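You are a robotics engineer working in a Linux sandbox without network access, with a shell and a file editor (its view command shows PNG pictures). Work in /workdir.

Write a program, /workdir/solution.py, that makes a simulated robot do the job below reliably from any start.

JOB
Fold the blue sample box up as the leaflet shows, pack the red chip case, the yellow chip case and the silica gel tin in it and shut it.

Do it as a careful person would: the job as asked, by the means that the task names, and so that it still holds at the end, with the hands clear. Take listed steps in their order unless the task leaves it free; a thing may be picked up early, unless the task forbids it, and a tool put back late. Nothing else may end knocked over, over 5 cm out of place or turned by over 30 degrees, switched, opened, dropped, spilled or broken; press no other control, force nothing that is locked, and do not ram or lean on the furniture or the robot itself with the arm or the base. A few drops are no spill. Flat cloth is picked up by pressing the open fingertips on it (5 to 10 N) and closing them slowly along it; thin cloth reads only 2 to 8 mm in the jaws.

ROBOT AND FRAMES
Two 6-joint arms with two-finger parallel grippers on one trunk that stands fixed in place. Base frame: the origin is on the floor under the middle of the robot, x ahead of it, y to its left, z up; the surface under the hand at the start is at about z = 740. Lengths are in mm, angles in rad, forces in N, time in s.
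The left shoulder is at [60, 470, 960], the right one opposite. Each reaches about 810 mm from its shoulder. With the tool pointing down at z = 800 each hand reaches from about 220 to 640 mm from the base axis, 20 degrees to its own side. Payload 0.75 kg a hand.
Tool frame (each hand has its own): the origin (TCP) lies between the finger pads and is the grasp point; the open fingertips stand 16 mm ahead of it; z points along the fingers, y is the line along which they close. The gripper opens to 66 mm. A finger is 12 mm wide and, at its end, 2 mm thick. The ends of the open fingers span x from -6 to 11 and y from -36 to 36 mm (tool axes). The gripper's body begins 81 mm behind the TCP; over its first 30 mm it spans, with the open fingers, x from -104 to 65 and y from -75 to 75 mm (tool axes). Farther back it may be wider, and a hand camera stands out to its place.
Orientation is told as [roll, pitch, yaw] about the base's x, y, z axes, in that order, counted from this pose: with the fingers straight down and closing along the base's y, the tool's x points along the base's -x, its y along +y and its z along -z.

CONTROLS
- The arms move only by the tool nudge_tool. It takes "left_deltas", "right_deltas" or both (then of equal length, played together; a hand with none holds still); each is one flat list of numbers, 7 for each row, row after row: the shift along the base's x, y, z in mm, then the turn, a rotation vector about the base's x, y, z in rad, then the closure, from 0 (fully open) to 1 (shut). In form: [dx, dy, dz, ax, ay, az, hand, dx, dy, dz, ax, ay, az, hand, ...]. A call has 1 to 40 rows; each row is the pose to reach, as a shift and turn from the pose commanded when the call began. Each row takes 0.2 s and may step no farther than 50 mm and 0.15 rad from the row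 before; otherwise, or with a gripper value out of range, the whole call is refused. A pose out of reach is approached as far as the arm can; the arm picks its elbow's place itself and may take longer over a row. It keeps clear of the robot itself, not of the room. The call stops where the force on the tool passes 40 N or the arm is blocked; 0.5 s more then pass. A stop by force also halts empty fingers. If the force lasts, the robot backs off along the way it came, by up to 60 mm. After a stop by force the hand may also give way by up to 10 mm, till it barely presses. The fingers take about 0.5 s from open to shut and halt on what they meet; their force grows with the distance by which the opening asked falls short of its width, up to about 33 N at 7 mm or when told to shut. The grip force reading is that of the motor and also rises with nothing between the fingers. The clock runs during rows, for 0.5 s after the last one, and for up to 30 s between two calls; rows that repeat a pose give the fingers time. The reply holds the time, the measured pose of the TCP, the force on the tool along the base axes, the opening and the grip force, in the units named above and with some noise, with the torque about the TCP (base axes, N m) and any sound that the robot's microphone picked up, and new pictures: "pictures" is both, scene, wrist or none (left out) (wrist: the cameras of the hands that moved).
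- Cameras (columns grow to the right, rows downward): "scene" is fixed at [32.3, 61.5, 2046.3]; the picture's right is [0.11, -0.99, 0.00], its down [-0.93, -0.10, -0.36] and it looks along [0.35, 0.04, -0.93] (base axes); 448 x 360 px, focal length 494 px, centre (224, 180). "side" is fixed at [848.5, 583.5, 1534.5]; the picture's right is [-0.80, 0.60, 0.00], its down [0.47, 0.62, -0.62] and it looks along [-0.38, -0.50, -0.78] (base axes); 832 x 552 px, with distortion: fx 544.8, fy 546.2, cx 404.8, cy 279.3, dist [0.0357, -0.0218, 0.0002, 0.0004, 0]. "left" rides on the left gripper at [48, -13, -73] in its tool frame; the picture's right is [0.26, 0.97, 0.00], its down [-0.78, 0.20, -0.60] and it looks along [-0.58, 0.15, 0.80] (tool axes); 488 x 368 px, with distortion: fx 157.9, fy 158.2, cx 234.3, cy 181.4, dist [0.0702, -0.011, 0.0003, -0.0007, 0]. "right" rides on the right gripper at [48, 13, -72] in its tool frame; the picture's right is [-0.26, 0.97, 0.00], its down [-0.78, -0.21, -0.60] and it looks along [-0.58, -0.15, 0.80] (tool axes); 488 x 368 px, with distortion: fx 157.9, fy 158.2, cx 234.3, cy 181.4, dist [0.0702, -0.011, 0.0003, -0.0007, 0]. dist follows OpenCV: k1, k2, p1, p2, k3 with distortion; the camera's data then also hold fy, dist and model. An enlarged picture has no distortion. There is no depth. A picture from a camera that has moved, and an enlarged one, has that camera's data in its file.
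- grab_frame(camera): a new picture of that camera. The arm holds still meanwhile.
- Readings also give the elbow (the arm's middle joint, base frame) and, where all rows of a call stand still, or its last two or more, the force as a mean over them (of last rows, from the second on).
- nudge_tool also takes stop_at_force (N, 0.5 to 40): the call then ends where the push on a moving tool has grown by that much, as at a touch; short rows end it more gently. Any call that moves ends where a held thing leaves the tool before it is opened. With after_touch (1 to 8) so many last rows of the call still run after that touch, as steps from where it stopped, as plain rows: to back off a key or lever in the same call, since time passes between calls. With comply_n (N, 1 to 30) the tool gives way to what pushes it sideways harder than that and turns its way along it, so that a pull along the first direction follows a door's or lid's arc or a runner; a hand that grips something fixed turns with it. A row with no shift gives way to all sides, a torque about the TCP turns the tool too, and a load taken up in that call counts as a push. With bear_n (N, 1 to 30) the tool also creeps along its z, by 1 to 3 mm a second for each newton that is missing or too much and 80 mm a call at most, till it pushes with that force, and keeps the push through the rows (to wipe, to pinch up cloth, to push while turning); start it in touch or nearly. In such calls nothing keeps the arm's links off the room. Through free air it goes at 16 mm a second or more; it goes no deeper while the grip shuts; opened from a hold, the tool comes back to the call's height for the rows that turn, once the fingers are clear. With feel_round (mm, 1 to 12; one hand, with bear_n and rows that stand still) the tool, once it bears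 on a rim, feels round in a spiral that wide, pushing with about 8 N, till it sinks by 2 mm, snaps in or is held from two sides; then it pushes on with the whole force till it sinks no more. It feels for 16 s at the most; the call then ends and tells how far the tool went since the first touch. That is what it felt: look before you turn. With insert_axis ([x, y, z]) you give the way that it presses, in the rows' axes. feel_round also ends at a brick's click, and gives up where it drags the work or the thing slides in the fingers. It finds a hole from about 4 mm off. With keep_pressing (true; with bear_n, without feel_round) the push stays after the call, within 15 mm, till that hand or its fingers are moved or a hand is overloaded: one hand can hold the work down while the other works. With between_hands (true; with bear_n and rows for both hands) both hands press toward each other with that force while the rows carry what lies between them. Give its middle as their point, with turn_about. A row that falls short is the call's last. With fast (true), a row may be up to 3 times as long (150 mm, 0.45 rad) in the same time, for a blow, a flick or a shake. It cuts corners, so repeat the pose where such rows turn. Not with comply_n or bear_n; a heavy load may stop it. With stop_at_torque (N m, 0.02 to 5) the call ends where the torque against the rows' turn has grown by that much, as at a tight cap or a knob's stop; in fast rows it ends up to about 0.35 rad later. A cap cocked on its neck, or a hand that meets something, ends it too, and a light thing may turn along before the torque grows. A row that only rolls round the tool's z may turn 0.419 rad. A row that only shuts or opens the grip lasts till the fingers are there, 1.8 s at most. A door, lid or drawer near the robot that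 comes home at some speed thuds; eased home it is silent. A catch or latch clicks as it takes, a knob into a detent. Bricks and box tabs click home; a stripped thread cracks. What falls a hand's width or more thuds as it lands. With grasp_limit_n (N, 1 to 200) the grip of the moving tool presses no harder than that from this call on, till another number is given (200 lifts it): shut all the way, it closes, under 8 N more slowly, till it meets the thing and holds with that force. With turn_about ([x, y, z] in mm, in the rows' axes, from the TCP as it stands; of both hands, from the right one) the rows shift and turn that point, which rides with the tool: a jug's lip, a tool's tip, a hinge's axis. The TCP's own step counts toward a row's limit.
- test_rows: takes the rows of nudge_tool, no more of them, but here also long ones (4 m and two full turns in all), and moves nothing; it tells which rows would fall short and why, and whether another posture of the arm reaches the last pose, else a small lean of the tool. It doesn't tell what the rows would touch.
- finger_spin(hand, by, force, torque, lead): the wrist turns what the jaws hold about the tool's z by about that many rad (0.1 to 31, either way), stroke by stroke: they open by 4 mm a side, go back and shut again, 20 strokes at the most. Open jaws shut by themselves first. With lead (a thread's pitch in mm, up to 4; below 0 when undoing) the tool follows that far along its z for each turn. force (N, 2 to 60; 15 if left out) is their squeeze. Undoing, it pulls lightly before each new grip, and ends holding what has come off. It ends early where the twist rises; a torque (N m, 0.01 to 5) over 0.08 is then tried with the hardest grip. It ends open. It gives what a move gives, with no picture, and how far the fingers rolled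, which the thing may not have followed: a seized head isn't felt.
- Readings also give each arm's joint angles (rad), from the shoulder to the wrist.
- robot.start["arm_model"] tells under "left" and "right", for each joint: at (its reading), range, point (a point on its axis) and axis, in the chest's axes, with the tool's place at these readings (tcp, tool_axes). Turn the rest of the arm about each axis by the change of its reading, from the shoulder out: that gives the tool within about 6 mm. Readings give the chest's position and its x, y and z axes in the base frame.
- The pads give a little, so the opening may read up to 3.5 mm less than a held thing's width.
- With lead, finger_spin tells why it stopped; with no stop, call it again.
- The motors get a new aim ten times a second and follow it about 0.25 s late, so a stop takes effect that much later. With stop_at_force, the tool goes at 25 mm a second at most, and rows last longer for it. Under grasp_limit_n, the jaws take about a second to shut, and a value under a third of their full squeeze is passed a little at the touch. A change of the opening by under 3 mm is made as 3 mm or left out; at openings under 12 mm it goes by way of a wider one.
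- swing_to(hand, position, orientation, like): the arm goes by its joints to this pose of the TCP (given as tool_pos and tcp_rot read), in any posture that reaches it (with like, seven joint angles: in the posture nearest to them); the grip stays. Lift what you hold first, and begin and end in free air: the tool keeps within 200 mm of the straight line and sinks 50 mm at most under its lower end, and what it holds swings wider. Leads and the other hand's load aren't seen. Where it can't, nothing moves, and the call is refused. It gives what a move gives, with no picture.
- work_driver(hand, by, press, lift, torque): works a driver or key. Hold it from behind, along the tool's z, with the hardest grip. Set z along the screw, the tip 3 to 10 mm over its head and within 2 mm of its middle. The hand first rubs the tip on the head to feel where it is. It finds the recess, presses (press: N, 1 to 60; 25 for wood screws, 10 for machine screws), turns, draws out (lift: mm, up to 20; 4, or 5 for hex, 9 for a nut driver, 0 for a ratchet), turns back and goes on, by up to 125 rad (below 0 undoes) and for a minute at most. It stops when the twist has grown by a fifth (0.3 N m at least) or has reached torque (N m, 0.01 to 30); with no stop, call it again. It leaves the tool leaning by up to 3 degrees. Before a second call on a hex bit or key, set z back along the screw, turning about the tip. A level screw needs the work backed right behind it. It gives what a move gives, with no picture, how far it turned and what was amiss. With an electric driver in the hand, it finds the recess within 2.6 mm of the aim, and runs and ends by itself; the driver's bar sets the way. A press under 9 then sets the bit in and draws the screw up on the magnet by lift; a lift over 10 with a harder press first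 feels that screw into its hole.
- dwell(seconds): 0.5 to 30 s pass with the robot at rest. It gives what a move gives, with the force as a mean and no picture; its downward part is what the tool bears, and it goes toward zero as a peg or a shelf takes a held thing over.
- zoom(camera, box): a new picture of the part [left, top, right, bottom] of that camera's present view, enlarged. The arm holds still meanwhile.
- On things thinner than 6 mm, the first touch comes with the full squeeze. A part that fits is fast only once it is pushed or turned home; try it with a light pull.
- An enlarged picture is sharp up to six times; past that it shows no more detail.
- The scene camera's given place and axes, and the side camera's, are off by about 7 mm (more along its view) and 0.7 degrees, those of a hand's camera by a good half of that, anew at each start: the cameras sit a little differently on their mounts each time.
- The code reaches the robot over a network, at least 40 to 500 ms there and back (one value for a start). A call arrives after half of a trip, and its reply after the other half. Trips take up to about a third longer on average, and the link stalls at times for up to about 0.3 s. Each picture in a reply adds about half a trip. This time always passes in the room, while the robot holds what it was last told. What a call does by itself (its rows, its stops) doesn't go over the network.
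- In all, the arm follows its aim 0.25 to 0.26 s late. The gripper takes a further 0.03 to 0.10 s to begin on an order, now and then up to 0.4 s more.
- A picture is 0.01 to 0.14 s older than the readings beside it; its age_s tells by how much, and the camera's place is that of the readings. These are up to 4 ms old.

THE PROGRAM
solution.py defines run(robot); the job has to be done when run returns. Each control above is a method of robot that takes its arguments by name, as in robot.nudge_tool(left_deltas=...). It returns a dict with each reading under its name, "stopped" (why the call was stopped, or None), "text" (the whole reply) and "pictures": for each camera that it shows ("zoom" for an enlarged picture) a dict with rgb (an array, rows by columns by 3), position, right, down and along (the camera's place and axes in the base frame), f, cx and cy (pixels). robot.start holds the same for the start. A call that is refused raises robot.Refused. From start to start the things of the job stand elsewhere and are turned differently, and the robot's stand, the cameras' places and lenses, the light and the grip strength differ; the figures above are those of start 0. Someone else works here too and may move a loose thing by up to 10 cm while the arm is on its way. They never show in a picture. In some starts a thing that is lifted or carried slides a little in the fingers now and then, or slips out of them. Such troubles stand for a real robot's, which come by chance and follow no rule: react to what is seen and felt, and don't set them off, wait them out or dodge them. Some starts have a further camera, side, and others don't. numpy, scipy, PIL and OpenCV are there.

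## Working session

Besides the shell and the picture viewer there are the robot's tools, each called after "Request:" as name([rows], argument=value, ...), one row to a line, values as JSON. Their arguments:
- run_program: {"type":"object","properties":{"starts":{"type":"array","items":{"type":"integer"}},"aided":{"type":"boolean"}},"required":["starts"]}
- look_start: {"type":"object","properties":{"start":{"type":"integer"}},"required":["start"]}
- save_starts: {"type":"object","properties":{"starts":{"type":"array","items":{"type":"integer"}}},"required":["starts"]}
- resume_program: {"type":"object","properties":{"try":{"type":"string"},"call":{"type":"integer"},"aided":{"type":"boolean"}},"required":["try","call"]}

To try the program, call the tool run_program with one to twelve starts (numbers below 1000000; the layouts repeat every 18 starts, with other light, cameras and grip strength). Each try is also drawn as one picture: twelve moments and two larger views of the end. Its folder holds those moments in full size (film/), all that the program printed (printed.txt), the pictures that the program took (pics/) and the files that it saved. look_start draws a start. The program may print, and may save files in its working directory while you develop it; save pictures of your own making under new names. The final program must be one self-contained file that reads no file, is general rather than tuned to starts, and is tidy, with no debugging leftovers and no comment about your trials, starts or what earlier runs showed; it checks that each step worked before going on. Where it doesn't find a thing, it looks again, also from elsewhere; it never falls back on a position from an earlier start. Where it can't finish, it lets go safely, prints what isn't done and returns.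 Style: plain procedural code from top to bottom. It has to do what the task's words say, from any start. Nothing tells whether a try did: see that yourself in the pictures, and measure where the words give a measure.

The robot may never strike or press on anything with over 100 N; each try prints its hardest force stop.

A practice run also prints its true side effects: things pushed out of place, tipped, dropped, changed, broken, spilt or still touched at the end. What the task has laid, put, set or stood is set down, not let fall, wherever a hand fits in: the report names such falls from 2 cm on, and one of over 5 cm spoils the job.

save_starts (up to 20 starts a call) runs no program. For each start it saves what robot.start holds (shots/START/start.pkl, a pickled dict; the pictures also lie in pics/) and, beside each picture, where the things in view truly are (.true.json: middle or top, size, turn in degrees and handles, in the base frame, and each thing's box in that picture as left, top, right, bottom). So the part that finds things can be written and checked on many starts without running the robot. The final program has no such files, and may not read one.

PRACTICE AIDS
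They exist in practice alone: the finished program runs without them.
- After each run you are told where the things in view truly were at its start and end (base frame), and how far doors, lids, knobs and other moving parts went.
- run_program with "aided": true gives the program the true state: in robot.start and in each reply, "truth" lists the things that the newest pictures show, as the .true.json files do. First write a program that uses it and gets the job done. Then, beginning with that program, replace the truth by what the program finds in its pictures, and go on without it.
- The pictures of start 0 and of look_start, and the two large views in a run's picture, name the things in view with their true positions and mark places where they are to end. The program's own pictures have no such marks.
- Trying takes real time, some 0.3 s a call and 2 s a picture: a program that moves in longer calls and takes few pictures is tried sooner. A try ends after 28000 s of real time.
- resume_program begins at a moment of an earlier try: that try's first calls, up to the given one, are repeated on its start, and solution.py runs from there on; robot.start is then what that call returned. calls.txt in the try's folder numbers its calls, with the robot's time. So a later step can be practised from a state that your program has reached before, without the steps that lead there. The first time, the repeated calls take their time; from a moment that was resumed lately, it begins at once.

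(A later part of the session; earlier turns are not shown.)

```bash
cd /workdir; cat dev/motion.py
```

```text
import numpy as np
import cv2
from scipy.ndimage import map_coordinates
from scipy.optimize import least_squares
from scipy.spatial.transform import Rotation

# ---------------------------------------------------------------- basics

HANDS = ("left", "right")
SIGN = {"left": 1.0, "right": -1.0}
TABLE = 740.0
DOWN = np.diag([-1.0, 1.0, -1.0])
UP = np.array([0.0, 0.0, 1.0])
TIP = np.array([3.4, 0.0, 16.0])
OPEN = 66.0
JOINTS = [0, 1, 3, 4, 5, 6]
Q_LOW = np.array([-3.05, -1.81, 0.3, -3.05, -1.83, -3.05])
Q_HIGH = np.array([3.05, 1.22, 3.1, 3.05, 2.19, 3.05])
SAG = np.array([0, 0.00276, 0.0023, 0.006, 0.008, 0])
RUB = np.array([0.002, 0.003, 0.0027, 0.002, 0.003, 0.002])
RUB_LOAD = np.array([0, 0.0016, 0.0015, 0, 0, 0])
CREEP = np.array([0.2, 0.1, 0.25, 0.2, 0.2, 0.2])
STIFF = np.array([73.0, 280, 300, 90, 140, 15])
S = {}


class Trouble(Exception):
    pass


def unit(v):
    v = np.asarray(v, float)
    return v / np.linalg.norm(v)


def turn(v):
    return cv2.Rodrigues(np.asarray(v, float))[0]


def turn_of(R):
    return Rotation.from_matrix(R).as_rotvec()


def rot_x(a):
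    c, s = np.cos(a), np.sin(a)
    return np.array([[1, 0, 0], [0, c, -s], [0, s, c]])


def rot_y(a):
    c, s = np.cos(a), np.sin(a)
    return np.array([[c, 0, s], [0, 1, 0], [-s, 0, c]])


def rot_z(a):
    c, s = np.cos(a), np.sin(a)
    return np.array([[c, -s, 0], [s, c, 0], [0, 0, 1]])


def wrap(a):
    return (a + np.pi) % (2 * np.pi) - np.pi


# ---------------------------------------------------------------- the arms' model

def chain(hand, q):
    """Joint axes, points on them, and the TCP's place and axes."""
    m = SIGN[hand]
    shoulder = np.array([60.0, 470.0 * m, 960.0])
    upper = rot_z(-m * q[0]) @ rot_y(q[1])
    elbow = shoulder + upper @ [59.7, 0, 299.9]
    fore = upper @ rot_y(q[2])
    wrist = elbow + 299.85 * fore[:, 2]
    palm = fore @ rot_z(-m * q[3]) @ rot_y(q[4])
    R = palm @ rot_z(-m * q[5])
    axes = np.array([-m * UP, upper[:, 1], upper[:, 1], -m * fore[:, 2], palm[:, 1], -m * R[:, 2]])
    points = np.array([shoulder, shoulder, elbow, elbow, wrist, wrist])
    return axes, points, wrist + 199.75 * R[:, 2], R


def torques(axes, points, at, force):
    return (axes * np.cross((at - points) / 1000, force)).sum(1)


def weight_torques(hand, q):
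    axes, points, _, R = chain(hand, q)
    shoulder, elbow, wrist = points[1], points[2], points[4]
    masses = [(0.79, 0.25 * shoulder + 0.75 * elbow, 2), (0.73, 0.37 * elbow + 0.63 * wrist, 3),
              (0.7, wrist + R @ [-8, 0, 104], 6)]
    return sum(torques(axes, points, at, -9.81 * kg * UP) * (np.arange(6) < n) for kg, at, n in masses)


def true_pose(hand, q, errors=None, load=None):
    """Where the TCP truly is at these joint readings."""
    e = S["errors"][hand] if errors is None else errors
    load = weight_torques(hand, q) if load is None else load
    _, points, p, R = chain(hand, q + e[:6] + e[6:12] * load)
    lean = turn([e[15], e[16], 0])
    return points[0] + e[12:15] + lean @ (p - points[0]), lean @ R


def ideal_joints(hand, p, R):
    m = SIGN[hand]
    w = p - 199.75 * R[:, 2] - [60.0, 470.0 * m, 960.0]
    upper, fore, bend = np.hypot(59.7, 299.9), 299.85, np.arctan2(59.7, 299.9)
    heading = np.arctan2(w[1], w[0])
    elbow = np.arccos(np.clip((w @ w - upper ** 2 - fore ** 2) / (2 * upper * fore), -1, 0.99))
    lift = np.arctan2(np.hypot(w[0], w[1]), w[2]) - np.arctan2(fore * np.sin(elbow), upper + fore * np.cos(elbow))
    M = (rot_z(heading) @ rot_y(lift + elbow)).T @ R
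    return np.array([-m * heading, lift - bend, elbow + bend, -m * np.arctan2(M[1, 2], M[0, 2]),
                     np.arccos(np.clip(M[2, 2], -1, 1)), -m * np.arctan2(M[2, 1], -M[2, 0])])


def joints_for(hand, tip, R, q, hold=0.0):
    """The joint readings that truly put the fingertips here; hold resists changes of the wrist's joints from q."""
    start, q = q, q.copy()
    damping = np.array([3, 3, 3, hold, 3, hold]) ** 2
    for _ in range(20):
        p, turned = true_pose(hand, q)
        now = p + turned @ TIP
        miss = np.r_[tip - now, 40 * turn_of(R @ turned.T)]
        axes, points, _, _ = chain(hand, q + S["errors"][hand][:6])
        J = np.hstack([np.cross(axes, now - points), 40 * axes]).T
        step = np.linalg.solve(J.T @ J + np.diag(damping) + np.eye(6), J.T @ miss + damping * (start - q) * (hold > 0))
        q = np.clip(q + step * min(1, 0.4 / (np.abs(step).max() + 1e-9)), Q_LOW, Q_HIGH)
        if np.abs(step).max() < 2e-4:
            break
    return q, np.linalg.norm(miss)


def posture(hand, tip, R):
    """The joints for this pose, with the wrist bent the usual way."""
    return joints_for(hand, tip, R, np.clip(ideal_joints(hand, tip - R @ TIP, R), Q_LOW, Q_HIGH), 2.0)[0]


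def reach_with(hand, tip, q):
    """Puts the fingertips here by the first three joints alone."""
    q = q.copy()
    for _ in range(12):
        p, R = true_pose(hand, q)
        axes, points, _, _ = chain(hand, q)
        J = np.cross(axes[:3], p + R @ TIP - points[:3]).T
        step = np.linalg.solve(J.T @ J + 900 * np.eye(3), J.T @ (tip - p - R @ TIP))
        q[:3] = np.clip(q[:3] + step, Q_LOW[:3], Q_HIGH[:3])
        if np.abs(step).max() < 2e-4:
            break
    return q


# ---------------------------------------------------------------- moving

def read_pose(reply, hand):
    R = Rotation.from_euler("xyz", reply[hand + "_tcp_rot"]).as_matrix() @ DOWN
    return np.array(reply[hand + "_tool_pos"], float), R


def take(reply):
    S["reply"] = reply
    for hand in HANDS:
        if hand + "_joint angles" in reply:
            q = np.array(reply[hand + "_joint angles"], float)[JOINTS]
            axes, points, p, _ = chain(hand, q)
            J = np.cross(axes, p - points).T
            miss = np.array(reply[hand + "_tool_pos"]) - p
            S["q"][hand] = q + J.T @ np.linalg.solve(J @ J.T + 300 ** 2 * np.eye(3), miss)
            S["gap"][hand], S["readings"] = reply[hand + "_finger_gap"], reply
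    return reply


def tip_now(hand):
    p, R = true_pose(hand, S["q"][hand])
    return p + R @ TIP, R


def aim_for(hand, q, way, push):
    """The joint aim that brings the soft, rubbing joints to q, coming this way and pushing so."""
    load = weight_torques(hand, q)
    axes, points, p, R = chain(hand, q)
    return (q - SAG * load + way * (RUB + RUB_LOAD * np.abs(load))
            + torques(axes, points, p + R @ TIP, push) / STIFF)


def send(aims, grips, **options):
    """Plays joint aims (one list a hand) as rows of nudge_tool."""
    hands = list(aims)
    rows = {h: [] for h in hands}
    last = {h: S["aim"][h] for h in hands}
    for k in range(len(aims[hands[0]])):
        legs = {}
        for h in hands:
            (p0, R0), last[h] = last[h], chain(h, aims[h][k])[2:]
            legs[h] = (p0, R0, last[h][0] - p0, turn_of(last[h][1] @ R0.T))
        parts = 1 + int(max(max(np.linalg.norm(leg[2]) / 49, np.linalg.norm(leg[3]) / 0.145) for leg in legs.values()))
        for h, (p0, R0, shift, swing) in legs.items():
            rows[h] += [(p0 + shift * t, turn(swing * t) @ R0, grips[h][k]) for t in np.arange(1, parts + 1) / parts]
    total = len(rows[hands[0]])
    size = int(np.ceil(total / np.ceil(total / 40)))
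    for first in range(0, total, size):
        call = {k: v for k, v in options.items() if k != "pictures" or first + size >= total}
        for h in hands:
            p0, R0 = S["aim"][h]
            flat = []
            for p, R, grip in rows[h][first:first + size]:
                flat += [*(p - p0), *turn_of(R @ R0.T), grip]
            call[h + "_deltas"] = [float(v) for v in flat]
            S["aim"][h], S["grip"][h] = (p, R), grip
        reply = take(S["robot"].nudge_tool(**call))
        if reply["stopped"]:
            print("STOPPED", reply["stopped"])
            for h in hands:
                S["aim"][h] = chain(h, aim_for(h, S["q"][h], 0, np.zeros(3)))[2:]
            break
    S.setdefault("log", []).append({h: (aims[h][-1], S["q"][h], reply[h + "_ft_force"], reply[h + "_ft_torque"]) for h in hands})
    return reply


def play(paths, rest=1, **options):
    """Follows paths of (joints, grip, push), one a hand, making up for sag and friction."""
    count = max(len(path) for path in paths.values())
    aims, grips = {h: [] for h in paths}, {h: [] for h in paths}
    before = {h: (S["q"][h], S["grip"][h], S["push"][h]) for h in paths}
    ways = {h: np.zeros(6) for h in paths}

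    def add(states):
        for h, (q, grip, push) in states.items():
            aims[h].append(aim_for(h, q, ways[h], push))
            grips[h].append(grip)
    for k in range(count + rest):
        here = {h: path[min(k, len(path) - 1)] for h, path in paths.items()}
        old = ways
        ways = {h: np.clip((1 - CREEP) * old[h] + (here[h][0] - before[h][0]) / 0.001, -1, 1) for h in paths}
        if any(np.abs(ways[h] - old[h])[:3].max() > 0.9 for h in paths):
            add(before)
        add(here)
        before = here
    ways = {h: np.zeros(6) for h in paths}
    add(before)
    for h in paths:
        p, R = true_pose(h, before[h][0])
        S["goal"][h], S["push"][h] = (p + R @ TIP, R), before[h][2]
    return send(aims, grips, **options)


def to(p, R=None, gap=None, push=(0, 0, 0), step=30, free=False):
    """A way point for the point between the fingertips, step mm a row; a free move turns the wrist joint by joint."""
    return {"p": np.asarray(p, float), "R": R, "gap": gap, "push": np.asarray(push, float), "step": step, "free": free}


def trace(hand, route):
    q, grip, push = S["q"][hand], S["grip"][hand], S["push"][hand]
    p, R = tip_now(hand)
    path, worst = [], 0
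    for w in route:
        R1 = R if w["R"] is None else w["R"]
        grip1 = grip if w["gap"] is None else float(np.clip(1 - w["gap"] / OPEN, 0, 1))
        q0, q1 = q, posture(hand, w["p"], R1) if w["free"] else q
        swing = turn_of(R1 @ R.T)
        n = max(1, int(max(np.linalg.norm(w["p"] - p) / w["step"], np.linalg.norm(swing) / min(0.125, 0.015 * w["step"]),
                           np.abs(q1 - q0).max() / 0.2, np.linalg.norm(w["push"] - push) / 2.5, abs(grip1 - grip) * 3) + 0.99))
        for t in np.arange(1, n + 1) / n:
            if w["free"]:
                q = reach_with(hand, p + (w["p"] - p) * t, np.r_[q[:3], (q0 + (q1 - q0) * t)[3:]])
            else:
                q, miss = joints_for(hand, p + (w["p"] - p) * t, turn(swing * t) @ R, q, 8.0)
                worst = max(worst, miss)
            path.append((q, grip + (grip1 - grip) * t, push + (w["push"] - push) * t))
        p, R, grip, push = w["p"], R1, grip1, w["push"]
    if worst > 2:
        print("   REACH", hand, round(worst, 1))
    return path


def move(routes, **options):
    reply = play({h: trace(h, route) for h, route in routes.items()}, **options)
    for h, route in routes.items():
        if route[-1]["free"] and not reply.get("stopped"):
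            anchor(h)
    return reply


def anchor(hand):
    """After a move through free air: a clear miss shows that the robot's command has shifted against the aim."""
    (goal, R_goal), (p, R), (aim, R_aim) = S["goal"][hand], tip_now(hand), S["aim"][hand]
    twist = R @ R_goal.T
    if np.linalg.norm(p - goal) > 3 or np.linalg.norm(turn_of(twist)) > 0.04:
        print("   ANCHOR", hand, np.round(p - goal), np.degrees(turn_of(twist)).round())
        S["aim"][hand] = aim + p - R @ TIP - goal + R_goal @ TIP, twist @ R_aim


def settle(hands, within=1.0, tries=3):
    """Creeps up on the last goal till the fingertips are there."""
    goals = {h: S["goal"][h] for h in hands}
    extra = {h: np.zeros(3) for h in hands}
    for _ in range(tries):
        paths = {}
        for h in hands:
            miss = goals[h][0] - tip_now(h)[0]
            if np.linalg.norm(miss) > within:
                paths[h] = [(reach_with(h, goals[h][0] + extra[h], S["q"][h]), S["grip"][h], S["push"][h])]
                extra[h] += 0.7 * miss
        if not paths:
            break
        play(paths)
    S["goal"].update(goals)


def attitude(heading, tilt, roll):
    """Tool axes: leaning tilt degrees from straight down toward heading, then rolled about the fingers."""
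    return rot_z(np.radians(heading)) @ rot_y(-np.radians(tilt)) @ DOWN @ rot_z(np.radians(roll))


def swing(hand, q):
    p, R = chain(hand, q)[2:]
    like = np.insert(q, 2, 0.0)
    take(S["robot"].swing_to(hand=hand, position=p.tolist(), like=like.tolist(),
                             orientation=Rotation.from_matrix(R @ DOWN).as_euler("xyz").tolist()))
    S["aim"][hand], S["push"][hand] = (p, R), np.zeros(3)


def begin(robot):
    S.clear()
    S.update(robot=robot, q={}, gap={}, goal={})
    take(robot.start)
    S["errors"] = {h: np.zeros(23) for h in HANDS}
    S["aim"] = {h: read_pose(robot.start, h) for h in HANDS}
    S["grip"] = {h: 0.0 for h in HANDS}
    S["push"] = {h: np.zeros(3) for h in HANDS}
```

```bash
cd /workdir; cat dev/work.py dev/steps.py dev/dbg.py
```

```text
from check import *
from setup_ import *
import check, motion
rad = np.radians


def lay(x, y, yaw, z=0, pitch=0, roll=0, about=(0, 0, 0)):
    """Sets the work frame: the box at this place, raised by z, front end up by pitch, lid hand's side up by roll."""
    flat = rot_z(yaw) * [S.get("mirror", 1), 1, 1]
    axes = flat @ rot_x(-rad(pitch)) @ rot_y(rad(roll))
    S["frame"] = np.array([x, y, TABLE + z]) + (flat - axes) @ about, axes


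def D(u, v, z):
    """A direction of the work frame; u runs from the lid hand's side to the front hand's."""
    return S["frame"][1] @ [u, v, z]


def B(u, v, z):
    return S["frame"][0] + D(u, v, z)


def tool(z, x):
    z = unit(z)
    y = unit(np.cross(z, x))
    return np.column_stack([np.cross(y, z), y, z])


def A(heading, tilt, roll):
    R = attitude(heading, tilt, roll)
    return tool(D(*R[:, 2]), D(*R[:, 0]))


def local(p):
    return (p - S["frame"][0]) @ S["frame"][1]


def where(h):
    return local(tip_now(h)[0])


def sync():
    """dev: box from truth"""
    if globals().get("DRY"): return lay(*S["box"][:3])
    grab("scene"); T = truth_of()
    b = T["blue sample box"]
    names = {"front": "front wall", "top": "wall top", "inner": "inner wall", "back": "back wall", "lid": "lid", "flap": "lid flap"}
    for s, t in (("-", "left"), ("+", "right")):
        names.update({"side" + s: t + " side", "front ear" + s: t + " front ear", "back ear" + s: t + " back ear", "wing" + s: t + " lid wing"})
    S["box"][:3] = b["centre"][0], b["centre"][1], rad(b["yaw"])
    for k, n in names.items():
        if n in T: S["box"][2 + PART[k]] = rad(T[n]["now"])


    lay(*S["box"][:3])


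def look(tag,hands=HANDS):
    if not globals().get("DRY"): grab("scene")
    report(tag,hands)
from judge import *
L, F = "left", "right"
HOME = (400, 25, rad(-45))


def over(p, R, gap, height=100, step=15):
    """Comes through free air to a place over p, then down."""
    return [to([p[0], p[1], TABLE + height], R, gap, free=True), to(p + 8 * UP, step=step)]


def rise(hand, height=100):
    p = tip_now(hand)[0]
    return [to(p, step=4), to([p[0], p[1], max(p[2], TABLE + height)], step=20)]


def hold(u, v, R, gap=44, height=100, force=20):
    return over(B(u, v, 5), R, gap, height) + [to(B(u, v, 4), push=-force * UP, step=4)]


def pinch():
    V = D(0, 1, 0)
    move({L: hold(0, 110, A(-90, 35, 180), 30),
          F: over(B(2, -69, 5), A(90, 30, 0), 66) + [to(B(2, -69, 5), push=-10 * UP, step=4), to(B(2, -76, 4), push=-3 * V - 12 * UP, step=1)]})
    move({F: [to(B(2, -75, 3), push=-12 * UP, step=1), to(B(2, -75, 3), gap=40, push=-12 * UP, step=1)]}, rest=4, grasp_limit_n=14); report('pinch')
    move({L: rise(L) + [to(B(-100, 200, 200), A(-50, 10, 0), free=True)]})
    move({F: [to(B(2, -75, 3), step=4), to(B(2, -75, 30), step=8)]})
    S["box"][:3] = HOME
    lay(*HOME)
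    move({F: [to(B(0, -75, 60), A(90, 24, 0), step=8)]}); look('moved', [F])


def fold_sides():
    lay(*HOME, 80, 14, 10, (0, -75, 0))
    near = lambda a, z, depth, off=0: side_pose(-1, a, 0, z, depth, -25, -1, off)
    far = lambda a, z, depth, off=0: side_pose(1, a, 0, z, depth, 30, -1, off)
    move({F: [to(B(0, -75, 0), A(90, 38, 0), step=8)], L: [to(*near(5, 30, -45), 40, free=True)]}); look('rolled')
    move({L: [to(*near(5, 1, -15), step=15), to(*near(5, 1, 25), step=8), to(*near(5, 1, 25), gap=0)]}, rest=3, grasp_limit_n=200); look('grip')
    move({F: [to(B(0, -75, 0), gap=60), to(B(0, -90, 50), step=15), to(B(80, -150, 100), step=30)]}); look('released', [L])
    lay(*HOME, 85, 0, 0)
    move({L: [to(*near(5, 1, 25), step=8)], F: [to(*far(25, 0, -70), 66, free=True), to(*far(25, -50, -25), step=15)]}); look('level')
    move({F: [to(*far(25, -50, 25), step=8), to(*far(25, -50, 25), gap=0)]}, rest=3, grasp_limit_n=200); look('grip')
    if not globals().get('DRY') and S['gap'][F] < 1: raise Trouble('missed')
    lay(*HOME)
    steps = ((30, 45), (40, 35), (50, 25), (60, 12), (70, 4), (82, 3), (95, 3))
    move({L: [to(*near(a, z, 25), step=30) for a, z in steps], F: [to(*far(a, z, 25), step=30) for a, z in steps]}); look('95')
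    move({h: [to(*pose(a, 2, 25), step=30) for a in (85, 75, 65, 58)] + [to(*pose(58, 2, 25), gap=36), to(*pose(58, 2, -30), step=12)]
          for h, pose in ((L, near), (F, far))}); look('let go')


def side_point(s, a, r=40):
    return B(s * (81.5 + r * np.cos(rad(a)) + 3 * np.sin(rad(a))), 0, 1.35 + r * np.sin(rad(a)) - 3 * np.cos(rad(a)))


def push_sides(angle):
    hands = ((L, -1, A(-30, 45, -90)), (F, 1, A(150, 45, 90)))
    move({h: [to(B(s * 150, 0, 70), R, 0, free=True), to(B(s * 140, 0, 22), step=15)] for h, s, R in hands})
    move({h: [to(side_point(s, a), step=8) for a in np.linspace(40, angle, 12)] for h, s, R in hands}, rest=2); look(f'pushed {angle}')
    move({h: [to(side_point(s, a), step=12) for a in np.linspace(angle, 70, 7)] + [to(B(s * 130, 0, 90), step=20)] for h, s, R in hands}); look('free', [])


def fold_ear(hand, s, e, R, angle):
    move({hand: over(ear_point(s, e, 0, R, 22), R, 0) + [to(ear_point(s, e, 0, R, 22))]})
    move({hand: [to(ear_point(s, e, b, R), step=8) for b in np.linspace(0, angle, 14)]}, rest=2); look(f'ear {s} {e} to {angle}', [hand])
    move({hand: [to(ear_point(s, e, b, R, 3), step=15) for b in np.linspace(angle, 70, 5)] + [to(ear_point(s, e, 70, R, 3) + 70 * UP, step=20)]}); look('  free', [])


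def fold_ears():
    move({F: hold(-10, -55, A(80, 25, 0)), L: [to(B(-100, 150, 120), A(-60, 30, -45), free=True)]})
    fold_ear(L, -1, 1, A(-60, 30, -45), 150)
    fold_ear(L, 1, 1, A(-10, 30, -135), 150)
    move({F: rise(F) + [to(B(60, -170, 110), A(150, 30, 0), 0, free=True)], L: [to(B(0, 100, 110), A(-75, 22, 180), 40, free=True)]})
    move({L: hold(0, 20, A(-75, 22, 180), 40)})
    fold_ear(F, 1, -1, A(150, 30, 0), 150)
    fold_ear(F, -1, -1, A(165, 20, -45), 150)
from vision import *
import pickle,os,json
np.set_printoptions(suppress=True,precision=1,linewidth=200)
def overlay(view,box,name=None,scale=2,edges=None):
    cam=camera_of(view); im=cv2.resize(view['rgb'],None,fx=scale,fy=scale,interpolation=cv2.INTER_CUBIC)
    Rs,ts=panel_frames(box); W=np.einsum('nij,nj->ni',Rs[RIM_PANEL],RIM_AT)+ts[RIM_PANEL]
    for u,v in (project(view,cam,W)+0.5)*scale:
        if abs(u)<5e3 and abs(v)<5e3: cv2.circle(im,(int(u),int(v)),1,(255,0,0),-1)
    if edges is not None:
        for u,v in (edges['px']+0.5)*scale: cv2.circle(im,(int(u),int(v)),1,(0,255,0),-1)
    if name: cv2.imwrite(name,im[...,::-1])
    return im
def truth_of(r=None):
    r=r or S['reply']; return {t['name'].replace('blue sample box ',''):t for t in r.get('truth',[])}
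def tilt_of(T):
    if not T.get('blue sample box',{}).get('tilt'): return ''
    v=[np.array(t['axis'])*(1 if 'left' in n else -1) for n,t in T.items() if n.endswith(' side')]
    u=[np.array(t['axis'])*(1 if n in('back wall','lid','lid flap') else -1) for n,t in T.items() if n in('back wall','front wall','lid','inner wall')]
    return (f' pitch{-np.degrees(np.mean(v,0)[2]):.0f}' if v else '')+(f' roll{-np.degrees(np.mean(u,0)[2]):.0f}' if u else '')
def angles(r=None):
    T=truth_of(r); b=T.get('blue sample box',{})
    return str([int(x) for x in b.get('centre',[])]).replace(' ','')+str(b.get('yaw'))+tilt_of(T)+' '+' '.join(f"{''.join(w[0] if i<len(n.split())-1 else w for i,w in enumerate(n.split()))}={t['now']:.0f}" for n,t in sorted(T.items()) if 'now' in t and abs(t['now'])>1.5)
def report(tag='',hands=HANDS):
    r=S['readings']; s=f"{tag} t={r['time']:.0f}"
    for h in hands:
        if h in S['goal']:
            g,R=S['goal'][h]; p,Rn=tip_now(h); L=lambda v:v@S['frame'][1]
            i=lambda v:'['+','.join(str(int(round(x))) for x in v)+']'
            s+=f" | {h[0]} {i(L(p-S['frame'][0]))} e{i(L(p-g))} {np.degrees(np.linalg.norm(turn_of(Rn@R.T))):.0f}d F{i(L(np.array(r[h+'_ft_force'])))} g{S['gap'][h]}"
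    print(s,'|',angles() if 'truth' in S['reply'] else '')
def save_state(name='state.pkl'):
    pickle.dump({k:v for k,v in S.items() if k not in('robot',)},open(name,'wb'))
def load_state(robot,path):
    S.clear(); S.update(pickle.load(open(path,'rb'))); S['robot']=robot; take(robot.start)
def ncall():
    return S['robot'].n
class Counter:
    def __init__(s,robot,n=0): s.r=robot; s.n=n; s.start=robot.start; s.Refused=robot.Refused
    def __getattr__(s,k):
        f=getattr(s.r,k)
        def g(**a): s.n+=1; return f(**a)
        return g
def checkpoint(tag):
    S['n']=ncall(); save_state(f'cp_{tag}.pkl'); print(f'CHECKPOINT {tag} call {S["n"]} ')
def resume(robot,path):
    load_state(robot,path); S['robot']=Counter(robot,S['n'])
```

```bash
cd /workdir; cat dev/vision.py dev/setup_.py
```

```text
from motion import *

# ---------------------------------------------------------------- the box's model
# Box frame: origin under the middle of the floor panel, u across, v toward the lid, z up.

CARD = 2.7


def both_halves(half):
    return half + [(-u, v) for u, v in half[::-1]]


def make_panels():
    """name, parent, a point of the crease, the crease's axis, outline in the flat blank."""
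    panels = [
        ("floor", None, (0, 0), (1, 0), both_halves([(81.5, -86.6), (81.5, 86.6)])),
        ("front", "floor", (0, -86.6), (-1, 0), both_halves([(81.5, -86.6), (83.1, -92), (83.1, -137.6)])),
        ("top", "front", (0, -137.6), (-1, 0), both_halves([(78.7, -137.6), (78.5, -144.4)])),
        ("inner", "top", (0, -144.4), (-1, 0),
         both_halves([(78.5, -144.4), (75, -192), (63, -192), (60, -195), (30, -195), (27, -192)])),
        ("back", "floor", (0, 86.6), (1, 0), both_halves([(81.5, 86.6), (81.5, 137.5)])),
        ("lid", "back", (0, 137.5), (1, 0), both_halves([(77.8, 137.5), (77.8, 300.4)])),
        ("flap", "lid", (0, 300.4), (1, 0), both_halves([(72, 300.4), (60.2, 342)]))]
    wing = [(77, 143.8), (85.7, 145.4), (93.5, 150.5), (103, 160.6), (111.7, 174), (120.1, 190.7), (120.1, 276), (77, 293)]
    ear = [(84.8, 83.2), (84.8, 141.5), (120.2, 141.5), (130.6, 121.5), (130.6, 83.2)]
    for s, tag in ((-1, "-"), (1, "+")):
        panels += [
            ("side" + tag, "floor", (81.5 * s, 0), (0, -s),
             [(u * s, v) for u, v in [(81.5, -83.2), (132.7, -83.2), (132.7, 83.2), (81.5, 83.2)]]),
            ("front ear" + tag, "side" + tag, (0, -83.2), (-1, 0), [(u * s, -v) for u, v in ear]),
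            ("back ear" + tag, "side" + tag, (0, 83.2), (1, 0), [(u * s, v) for u, v in ear]),
            ("wing" + tag, "lid", (77 * s, 0), (0, -s), [(u * s, v) for u, v in wing])]
    return panels


PANELS = make_panels()
PART = {panel[0]: i for i, panel in enumerate(PANELS)}


def make_rim():
    """Points along the panels' outlines: panel, place, outward direction."""
    rim = []
    for i, panel in enumerate(PANELS):
        poly = np.array(panel[4], float)
        sense = np.sign(cv2.contourArea(poly.astype(np.float32), True))
        for a, b in zip(poly, np.roll(poly, -1, 0)):
            length = np.linalg.norm(b - a)
            if length > 7:
                d = (b - a) / length
                for t in np.linspace(1.5, length - 1.5, 2 * max(1, int(length / 6)) + 1)[1::2]:
                    rim.append([i, *(a + d * t), CARD / 2, sense * d[1], -sense * d[0], 0])
    rim = np.array(rim)
    return rim[:, 0].astype(int), rim[:, 1:4], rim[:, 4:7]


RIM_PANEL, RIM_AT, RIM_OUT = make_rim()


def panel_frames(box):
    """box = x, y, yaw and the fold of each panel after the floor; gives each panel's turn and shift."""
    Rs, ts = [rot_z(box[2])], [np.array([box[0], box[1], TABLE])]
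    for i, (_, parent, at, axis, _) in enumerate(PANELS[1:], 1):
        Q = rot_x(axis[0] * box[2 + i]) if axis[0] else rot_y(axis[1] * box[2 + i])
        pivot = np.array([*at, CARD / 2])
        Rs.append(Rs[PART[parent]] @ Q)
        ts.append(ts[PART[parent]] + Rs[PART[parent]] @ (pivot - Q @ pivot))
    return np.array(Rs), np.array(ts)


def on_panel(box, name, u, v, lift=0.0):
    Rs, ts = panel_frames(box)
    return Rs[PART[name]] @ [u, v, CARD / 2 + lift] + ts[PART[name]]


def box_hulls(box):
    Rs, ts = panel_frames(box)
    return [np.array([[u, v, CARD / 2] for u, v in panel[4]]) @ R.T + t for panel, R, t in zip(PANELS, Rs, ts)]


def block(xs, ys, zs):
    return np.array([[x, y, z] for x in xs for y in ys for z in zs], float)


def hand_hulls(hand, p, R, gap):
    """Convex pieces of the gripper, the two fingers first."""
    finger = np.vstack([block((-2, 9), (0, 2), (16,)), block((-27, 28), (3, 23), (-45,)), block((-22, 22), (5, 25), (-81,))])
    pieces = [(finger + [0, gap / 2, 0]) * [1, s, 1] for s in (1, -1)]
    pieces += [block((-24, 24), (-75, 75), (-81, -115)), block((20, 63), np.array([-13, 13]) - 13 * SIGN[hand], (-64, -92)),
               block((-106, -20), (-22, 22), (-84, -135)), block((-30, 30), (-30, 30), (-115, -220))]
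    return [piece @ R.T + p for piece in pieces]


def arm_hulls(hand, q, gap):
    points = chain(hand, q + S["errors"][hand][:6])[1] + S["errors"][hand][12:15]
    cube = block((-28, 28), (-28, 28), (-28, 28))
    return hand_hulls(hand, *true_pose(hand, q), gap) + [np.vstack([cube + points[2], cube + points[4]]),
                                                         np.vstack([1.5 * cube + points[1], 1.5 * cube + points[2]])]


# ---------------------------------------------------------------- pictures

def make_view(name, picture, reply):
    """A picture without distortion, with all that is needed to place its camera."""
    rgb, f = picture["rgb"], picture["f"]
    if "dist" in picture:
        K = np.array([[f, 0, picture["cx"] - 0.5], [0, picture.get("fy", f), picture["cy"] - 0.5], [0, 0, 1]])
        ideal = K.copy()
        ideal[1, 1] = f
        maps = cv2.initUndistortRectifyMap(K, np.asarray(picture["dist"], float), None, ideal, rgb.shape[1::-1], cv2.CV_32FC1)
        rgb = cv2.remap(rgb, *maps, cv2.INTER_CUBIC)
    U, _, V = np.linalg.svd(np.column_stack([picture[k] for k in ("right", "down", "along")]))
    view = {"name": name, "rgb": rgb, "f": f, "centre": np.array([picture["cx"], picture["cy"]]) - 0.5,
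            "read": (np.array(picture["position"], float), U @ V), "q": dict(S["q"]), "gap": dict(S["gap"])}
    if name in HANDS:
        view["load"] = weight_torques(name, S["q"][name])
    return view


def camera_of(view, errors=None):
    """The camera's true place and axes."""
    name, (at, axes) = view["name"], view["read"]
    e = S["errors"][name] if errors is None else errors
    if name not in HANDS:
        return at + e[:3], turn(e[3:]) @ axes
    p0, R0 = chain(name, view["q"][name])[2:]
    p, R = true_pose(name, view["q"][name], e, view["load"])
    return p + R @ (R0.T @ (at - p0) + e[17:20]), R @ turn(e[20:23]) @ R0.T @ axes


def project(view, camera, points):
    local = (np.atleast_2d(points) - camera[0]) @ camera[1]
    return view["centre"] + view["f"] * local[:, :2] / np.maximum(local[:, 2:], 1e-3)


def paint(mask, view, camera, points, value=1, convex=True):
    local = (points - camera[0]) @ camera[1]
    near = 12.0
    if local[:, 2].min() < near:
        ahead, behind = local[local[:, 2] >= near], local[local[:, 2] < near]
        cuts = [a + (b - a) * (a[2] - near) / (a[2] - b[2]) for a in ahead for b in behind]
        local, convex = np.array(list(ahead) + cuts), True
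    if len(local) > 2:
        px = np.round(8 * (view["centre"] + view["f"] * local[:, :2] / local[:, 2:])).astype(np.int32)
        cv2.fillPoly(mask, [cv2.convexHull(px) if convex else px], value, shift=3)


def robot_mask(view, camera, margin=2):
    mask = np.zeros(view["rgb"].shape[:2], np.uint8)
    for hand in HANDS:
        hulls = arm_hulls(hand, view["q"][hand], view["gap"][hand])
        for hull in hulls[:2] if hand == view["name"] else hulls:
            paint(mask, view, camera, hull)
    return cv2.dilate(mask, np.ones((2 * margin + 1,) * 2, np.uint8))


def sample(image, px, fill=0.0, order=1):
    return map_coordinates(image, [px[..., 1], px[..., 0]], order=order, cval=fill)


def colours(view):
    """How blue and how bright each pixel is."""
    if "blue" not in view:
        rgb = cv2.GaussianBlur(view["rgb"].astype(np.float32), (0, 0), 0.7)
        view["blue"], view["bright"] = rgb[..., 2] - rgb[..., 0], rgb.mean(2)
    return view["blue"], view["bright"]


def find_edges(view, camera, box, reach):
    """Matches the model's outline with the places where the picture's blue ends, within reach pixels."""
    Rs, ts = panel_frames(box)
    R, t = Rs[RIM_PANEL], ts[RIM_PANEL]
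    local = RIM_AT.copy()
    facing = ((camera[0] - np.einsum("nij,nj->ni", R, local) - t) * R[:, :, 2]).sum(1)
    local[:, 2] += np.sign(facing) * CARD / 2
    world, out = np.einsum("nij,nj->ni", R, local) + t, np.einsum("nij,nj->ni", R, RIM_OUT)
    px = project(view, camera, world)
    along = project(view, camera, world + np.cross(out, R[:, :, 2])) - px
    normal = along[:, ::-1] * [1, -1] / (np.linalg.norm(along, axis=1)[:, None] + 1e-9)
    normal *= np.sign(((project(view, camera, world + out) - px) * normal).sum(1))[:, None]
    depth = (world - camera[0]) @ camera[1][:, 2]
    model = np.zeros(view["rgb"].shape[:2], np.uint8)
    for hull in box_hulls(box):
        paint(model, view, camera, hull, convex=False)
    scale = view["f"] / np.maximum(depth, 20)
    clear = (depth > 20) & (np.abs(facing) > 0.12 * np.linalg.norm(world - camera[0], axis=1))
    for gap in (2.0 + 1.0 * scale, 3.0 + 3.5 * scale):
        clear &= sample(model, px + gap[:, None] * normal, 1, 0) == 0
    index = np.flatnonzero(clear)
    px, normal = px[index], normal[index]
    steps = np.arange(-reach - 3, reach + 3.01, 0.5)
    line = px[:, None] + steps[None, :, None] * normal[:, None]
    blue, bright = (sample(image, line, np.nan) for image in colours(view))
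    hidden = sample(robot_mask(view, camera), line, 1, 0)
    with np.errstate(invalid="ignore"):
        good = ((blue[:, :-12] > 12 + 0.12 * bright[:, :-12]) & (blue[:, 12:] < 0.45 * blue[:, :-12])
                & (bright[:, 12:] > 0.45 * bright[:, :-12]) & (hidden[:, 12:] + hidden[:, :-12] == 0))
    drop = np.where(good, np.nan_to_num(blue[:, 4:-8] - blue[:, 8:-4]), 0)
    best = (drop * (1 - 0.5 * np.abs(steps[6:-6]) / reach)).argmax(1)
    rows = np.arange(len(index))
    found = (drop[rows, best] > 6) & (best > 0) & (best < drop.shape[1] - 1)
    near = np.clip(best[:, None] + np.arange(-3, 4), 0, drop.shape[1] - 1)
    weight = np.maximum(drop[rows[:, None], near] - 0.5 * drop[rows, best][:, None], 0) + 1e-9
    shift = (weight * steps[6:-6][near]).sum(1) / weight.sum(1)
    return {"panel": RIM_PANEL[index][found], "local": local[index][found], "normal": normal[found],
            "px": (px + shift[:, None] * normal)[found], "sought": int((hidden[:, len(steps) // 2] == 0).sum())}


def edge_misses(view, camera, frames, edges):
    world = np.einsum("nij,nj->ni", frames[0][edges["panel"]], edges["local"]) + frames[1][edges["panel"]]
    return ((project(view, camera, world) - edges["px"]) * edges["normal"]).sum(1)


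def fit_edges(views, start, spread, unpack, reaches, guess=None):
    """Robust least squares over the values that unpack(view, x) turns into a camera and a box."""
    x = (start if guess is None else guess).copy()
    for reach in reaches:
        edges = [find_edges(view, *unpack(view, x), reach) for view in views]
        slopes = []
        for view, e in zip(views, edges):
            def misses(y):
                camera, box = unpack(view, y)
                return edge_misses(view, camera, panel_frames(box), e)
            r = misses(x)
            J = np.zeros((len(r), len(x)))
            for i in view.get("uses", np.flatnonzero(spread)):
                y = x.copy()
                y[i] += 0.01 * spread[i]
                J[:, i] = (misses(y) - r) / 0.01
            slopes.append((r, J))
        r, J = np.concatenate([s[0] for s in slopes]), np.vstack([s[1] for s in slopes])
        prior = np.divide(x - start, spread, out=np.zeros(len(x)), where=spread > 0)
        step = np.zeros(len(x))
        for _ in range(6):
            w = 1 / (1 + ((r + J @ step) / (0.3 * reach)) ** 2) / (0.5 * reach) ** 2
            H = J.T @ (J * w[:, None]) + np.eye(len(x))
            step = -np.linalg.solve(H, J.T @ (w * r) + prior)
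        x += step * spread
    agree = np.sum(np.abs(r + J @ step) < 1.2) / max(1, sum(e["sought"] for e in edges))
    return x, spread * np.sqrt(np.diag(np.linalg.inv(H))), agree


def views_of(reply):
    return [make_view(name, picture, reply) for name, picture in reply["pictures"].items()]


def grab(name):
    reply = take(S["robot"].grab_frame(camera=name))
    return make_view(name, reply["pictures"][name], reply)


def zoom_on(name, points, margin):
    """An enlarged picture of a fixed camera that holds these points."""
    wide = S["wide"][name]
    camera = camera_of(wide)
    px = project(wide, camera, points)
    pad = margin * wide["f"] / np.linalg.norm(np.mean(points, 0) - camera[0])
    size = np.array(wide["rgb"].shape[1::-1], float)
    low, high = np.clip(px.min(0) - pad, 0, size - 20), np.clip(px.max(0) + pad, 20, size)
    reply = take(S["robot"].zoom(camera=name, box=[float(v) for v in (*low, *high)]))
    return make_view(name, reply["pictures"]["zoom"], reply)


def table_map(view, image, xs, ys, z=TABLE):
    """The picture as it lies on a level plane: rows along x, columns along y."""
    X, Y = np.meshgrid(xs, ys, indexing="ij")
    px = project(view, camera_of(view), np.column_stack([X.ravel(), Y.ravel(), np.full(X.size, z)]))
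    px = px.reshape(*X.shape, 2).astype(np.float32)
    return cv2.remap(image, px[..., 0], px[..., 1], cv2.INTER_LINEAR)


def search_box(view, box):
    """Tries all places and turns of the box, folded as given, on the blue of a view from above."""
    cell, half = 4.0, 95
    xs, ys = np.arange(250 - half * cell, 680 + half * cell, cell), np.arange(-400 - half * cell, 400 + half * cell, cell)
    blue, bright = colours(view)
    score = np.where(blue > 12 + 0.12 * bright, 1, -1).astype(np.float32) * (robot_mask(view, camera_of(view)) == 0)
    plan = table_map(view, score, xs, ys)
    best = (-np.inf, None)
    for yaw in np.radians(np.arange(0, 360, 3)):
        shape = np.zeros((2 * half + 1,) * 2, np.uint8)
        for hull in box_hulls(np.r_[0, 0, yaw, box[3:]]):
            cv2.fillPoly(shape, [np.round(hull[:, 1::-1] / cell + half).astype(np.int32)], 1)
        pattern = 2.0 * shape - cv2.dilate(shape, np.ones((11, 11), np.uint8))
        match = cv2.matchTemplate(plan, pattern.astype(np.float32), cv2.TM_CCORR) / np.abs(pattern).sum()
        i, j = np.unravel_index(match.argmax(), match.shape)
        if match[i, j] > best[0]:
            best = (match[i, j], np.r_[xs[i + half], ys[j + half], yaw, box[3:]])
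    return best


# ---------------------------------------------------------------- calibration

ARM_SPREAD = np.r_[0.02, 0.02, 0.02, 0.05, 0.05, 0.05, 0, 0.001, 0.003, 0.005, 0.005, 0, 8, 8, 6, 0.008, 0.008,
                   2, 2, 2, 0.006, 0.006, 0.006]
CAMERA_SPREAD = np.r_[6, 6, 8, 0.01, 0.01, 0.01]


def calibrate(views, box):
    """Fits the errors of the arms and of all cameras, and the blank's place, to views of the flat blank."""
    names = sorted({view["name"] for view in views})
    spreads = [ARM_SPREAD if name in HANDS else CAMERA_SPREAD for name in names]
    ends = np.cumsum([3] + [len(s) for s in spreads])
    span = {name: slice(a, b) for name, a, b in zip(names, ends, ends[1:])}
    spread = np.concatenate([[30, 30, 0.1]] + spreads)
    for view in views:
        view["uses"] = [i for i in np.r_[0:3, span[view["name"]]] if spread[i] > 0]

    def unpack(view, x):
        return camera_of(view, x[span[view["name"]]]), np.r_[x[:3], box[3:]]
    x, _, agree = fit_edges(views, np.r_[box[:3], np.zeros(len(spread) - 3)], spread, unpack, (28, 22, 16, 10, 6, 4, 2, 2))
    for name in names:
        S["errors"][name] = x[span[name]]
    for view in views:
        del view["uses"]
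    return np.r_[x[:3], box[3:]], agree
from vision import *
FLAT = np.zeros(len(PANELS) + 2)


def park(hands=HANDS):
    routes = {}
    for h in hands:
        p = tip_now(h)[0]
        routes[h] = [to([p[0], p[1], max(p[2], 900)], step=40),
                     to([300, 400 * SIGN[h], 1000], attitude(-15 * SIGN[h], 10, 0), step=45, free=True)]
    move(routes)


def survey():
    S["wide"] = {v["name"]: v for v in views_of(S["robot"].start) if v["name"] not in HANDS}
    for name in S["wide"]:
        S["errors"][name] = np.zeros(6)
    for h in HANDS:
        swing(h, ideal_joints(h, np.array([300, 400 * SIGN[h], 1020.]), attitude(-15 * SIGN[h], 10, 0)))
    score, box = search_box(grab("scene"), FLAT)
    print("blank", score, box[:3])
    views = [zoom_on(name, np.vstack(box_hulls(box)), 50) for name in S["wide"]]
    middle = on_panel(box, "floor", 0, 70)
    looks = [(-40, 150, 170, -40, 5, 0), (-50, 90, 110, -50, 20, 0), (-20, 110, 100, -95, 35, 60), (20, 120, 100, -90, 35, -50),
             (-40, 150, 90, -50, 10, -110), (-70, 140, 100, 0, 35, -60), (-60, 150, 90, -10, 30, 60), (-50, 150, 80, -50, 5, 100)]
    for dx, dy, dz, heading, tilt, roll in looks:
        routes = {h: [to([middle[0] + dx, np.clip(middle[1], -120, 120) + dy * SIGN[h], TABLE + dz],
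                                attitude(heading * SIGN[h], tilt, roll * SIGN[h]), step=40, free=True)] for h in HANDS}
        views += views_of(move(routes, rest=2, pictures="wrist"))
    S["box"], agree = calibrate(views, box)
    print("calibrated", agree, S["box"][:3])
    return views
```

```bash
cd /workdir; cat dev/judge.py dev/check.py dev/model.py tools/dry.py; ls runs | tail -5; ls view | tail -20; ls runs/028_start0 runs/028_start0/film
```

```text
from work import *
import itertools
def nominal():
    S.update(errors={h:np.zeros(23) for h in HANDS},q={},gap={},box=np.zeros(17))
def judge(hand,poses,gap=30,others=(),n=3):
    """margins of a path of (tip,R[,gap]); each in 'units' where 0 = bad"""
    Q=[];P=[]
    for a,b in zip(poses,poses[1:]+poses[-1:]):
        sw=turn_of(b[1]@a[1].T)
        for t in np.arange(n)/n if a is not b else [0]:
            P.append((a[0]+(b[0]-a[0])*t,turn(sw*t)@a[1],a[2] if len(a)>2 else gap))
    Q=np.degrees([ideal_joints(hand,p-R@TIP,R) for p,R,g in P])
    far=max(np.linalg.norm(p-215.75*R[:,2]-[60,470*SIGN[hand],960]) for p,R,g in P)
    wrapq=np.abs(np.diff(Q[:,[3,5]],axis=0)).max()>170 if len(Q)>1 else False
    m={'reach':(600-far)/1.5,'sing':(Q[:,4].min()-10)*1.5,'q5':(122-Q[:,4].max())*2,'roll':-50 if wrapq else 172-np.abs(Q[:,[3,5]]).max(),'elbow':172-Q[:,2].max(),'sh':(68-Q[:,1].max())*2}
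    if min(m.values())>-10:
        H=[hand_hulls(hand,p-R@TIP,R,g) for p,R,g in P[::n]]
        m['table']=min(k[:,2].min()-TABLE for h in H for k in h[2:])
        m['stand']=min(dist(k,STAND) for h in H for k in h)-5
        for name,hulls,first in others: m[name]=min(dist(k,o) for h in H for k in h[first:] for o in hulls)
    return m,Q
def search(f,top=6,**grid):
    out=[]
    for c in itertools.product(*grid.values()):
        a=dict(zip(grid,c)); m,Q=f(**a); v=sorted(m.values())
        out.append((v[0]+0.1*v[1],a,m,Q))
    out.sort(key=lambda o:-o[0])
    for s,a,m,Q in out[:top]: print(round(s),a,{k:round(v) for k,v in sorted(m.items(),key=lambda kv:kv[1])[:4]},'q',Q[0,3:].round(),Q[-1,3:].round())
def side_pose(s,a,v,z,depth,lean,flip,off=0):
    """crease at height z, panel a degrees over level"""
    d=D(s*np.cos(rad(a)),0,np.sin(rad(a))); V=D(0,1,0); n=D(-s*np.sin(rad(a)),0,np.cos(rad(a)))
    return B(s*81.5,v,z)+(51.2-depth)*d+off*n, tool(-d*np.cos(rad(lean))+V*np.sin(rad(lean)),flip*V)

def folded(**k):
    """hulls of the box at S['box'] place with these folds (degrees)"""
    b=S['box'].copy(); b[3:]=0
    for n,a in k.items():
        for name,i in PART.items():
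            if name.rstrip('+-').replace(' ','_')==n: b[2+i]=rad(a)
    return dict(zip(PART,box_hulls(b)))
def hulls_at(hand,tip,R,gap):
    q=ideal_joints(hand,tip-R@TIP,R); return arm_hulls(hand,q,gap)[:7]
def flank(R, height):
    """Corners of the shut fingers at their tip and at this height over it, from the tip."""
    tips = block((-5.5, 5.5), (-2, 2), (0,)) @ R.T
    edges = block((-27.5, 27.5), (-23, 23), (-61,)) @ R.T - tips
    return np.vstack([tips, tips + edges * ((height - tips[:, 2]) / edges[:, 2])[:, None]])
def ear_point(s, e, b, R, away=0, r=42, z=31):
    d, n = D(-s * np.sin(rad(b)), e * np.cos(rad(b)), 0), D(s * np.cos(rad(b)), e * np.sin(rad(b)), 0)
    corners = flank(R, 49 - z)
    return B(81.5 * s, 83.2 * e, z) + (r - corners[4:].mean(0) @ d) * d + (CARD / 2 + away - (corners @ n).min()) * n
from dbg import *
import motion
from scipy.optimize import nnls
STAND=block((-300,180),(-650,650),(760,835))
def dist(P,Q):
    lo=np.maximum(P.min(0)-Q.max(0),Q.min(0)-P.max(0)).max()
    if lo>60: return lo
    D=(P[:,None]-Q[None]).reshape(-1,3)
    w=nnls(np.vstack([D.T,1e4*np.ones(len(D))]),np.r_[0,0,0,1e4],maxiter=1000)[0]
    return np.linalg.norm(w@D)
NAMES=['f1','f2','rail','cam','d405','wrist','fore','upper']
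def clearances(qs,gaps):
    H={h:arm_hulls(h,qs[h],gaps[h]) for h in HANDS}; out={}
    for h in HANDS:
        out[h[0]+'-table']=min((k[:,2].min()-TABLE,n) for k,n in zip(H[h][2:],NAMES[2:]))
        out[h[0]+'-stand']=min((dist(k,STAND),n) for k,n in zip(H[h][:7],NAMES))
    out['hands']=min((dist(a,b),n+'/'+m) for a,n in zip(H['left'],NAMES) for b,m in zip(H['right'],NAMES))
    return out
def check_paths(paths,limit=12):
    worst={}
    for k in range(max(len(p) for p in paths.values())):
        qs=dict(S['q']); gaps=dict(S['gap'])
        for h,p in paths.items():
            q,g,_=p[min(k,len(p)-1)]; qs[h]=q; gaps[h]=OPEN*(1-g)
        for n,v in clearances(qs,gaps).items():
            if n not in worst or v[0]<worst[n][0]: worst[n]=(*v,k)
    for h,p in paths.items():
        Q=np.degrees([k[0] for k in p])
        if np.abs(Q[:,4]).min()<13: print('   SINGULAR',h,np.abs(Q[:,4]).min().round(),'q4 jump',np.abs(np.diff(Q[:,3],prepend=np.degrees(S['q'][h][3]))).max().round())
        if (Q>np.degrees(Q_HIGH)-4).any() or (Q<np.degrees(Q_LOW)+4).any() or Q[:,2].min()<28: print('   LIMIT',h,Q.min(0).round(),Q.max(0).round())
    bad={n:(round(v[0]),*v[1:]) for n,v in worst.items() if v[0]<(limit if 'table' not in n else 5)}
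    if bad: print('   CLOSE',bad)
_play=motion.play
def play(paths,*a,**k):
    check_paths(paths); return _play(paths,*a,**k)
motion.play=play
class Fake:
    """dry run: the arm goes exactly where it is told"""
    n=0
def dry():
    def fplay(paths,*a,**k):
        check_paths(paths)
        for h,p in paths.items():
            S['q'][h],S['grip'][h],S['push'][h]=p[-1]; S['gap'][h]=OPEN*(1-p[-1][1]); S['goal'][h]=tip_now(h)
            S['rows']=S.get('rows',0)
        S['rows']+=max(len(p) for p in paths.values())+5
        return {'pictures':{}}
    motion.play=fplay
from base import *
T=2.7
HALF=[(0,-192),(27,-192),(30,-195),(60,-195),(63,-192),(75,-192),(78.7,-137.6),(83.1,-137.6),None,(84.8,-141.5),(120.2,-141.5),(130.6,-121.5),(130.6,-83.2),(132.7,-83.2),(132.7,83.2),(130.6,83.2),(130.6,121.5),(120.2,141.5),(84.8,141.5),None,
(77.8,143.8),(85.7,145.4),(93.5,150.5),(103,160.6),(111.7,174),(120.1,190.7),(120.1,276),(77.8,293),(77.8,300.4),(72,300.4),(60.2,342),(0,342)]
def outline(step=5):
    P=[];D=[]
    for a,b in zip(HALF,HALF[1:]):
        if a is None or b is None: continue
        a=np.array(a,float);b=np.array(b,float); L=np.linalg.norm(b-a)
        if L<7: continue
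        n=max(1,int((L-4)/step)); d=(b-a)/L
        for t in np.linspace(2,L-2,2*n+1)[1::2]:
            for s in(1,-1):
                P.append([s*(a+d*t)[0],(a+d*t)[1],0]); D.append([s*d[1],-d[0],0])
    return np.array(P),np.array(D)
"""dry run of solution.py: arms go exactly where told"""
import sys,pickle; sys.path.insert(0,'/workdir/dev'); sys.path.insert(0,'/workdir')
import check,dbg,motion,vision
from motion import *
check.dry()
class Rb:
    start={}; Refused=Exception; n=0
    def __getattr__(s,k): return lambda **a: {}
dbg.take=lambda r:r
import solution
def rep(tag='',hands=HANDS):
    print(tag,*[f"{h[0]} q{np.degrees(S['q'][h]).round()}" for h in hands],'rows',S.get('rows'))
for m in list(sys.modules.values()):
    if getattr(m,'__file__',None) and m.__file__.startswith('/workdir'):
        m.report=rep; m.grab=lambda n:None; m.checkpoint=lambda t:None; m.take=lambda r:r; m.settle=lambda *a,**k:None; m.DRY=True
solution.run(Rb())
024_start0
025_start0
026_start0
027_start0
028_start0
a.png
b.png
cal.pkl
mosaic.npy
s0scene.png
s0side.png
s3scene.png
s3side.png
s7scene.png
s7side.png
scenes0.png
scenes1.png
runs/028_start0:
calls.txt
cp_ears.pkl
cp_pushed.pkl
cp_sides.pkl
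film
film.png
pics
printed.txt
solution.py

runs/028_start0/film:
00_83s.png
01_90s.png
02_98s.png
03_112s.png
04_118s.png
05_133s.png
06_140s.png
07_155s.png
08_173s.png
09_196s.png
10_212s.png
11_216s.png
```

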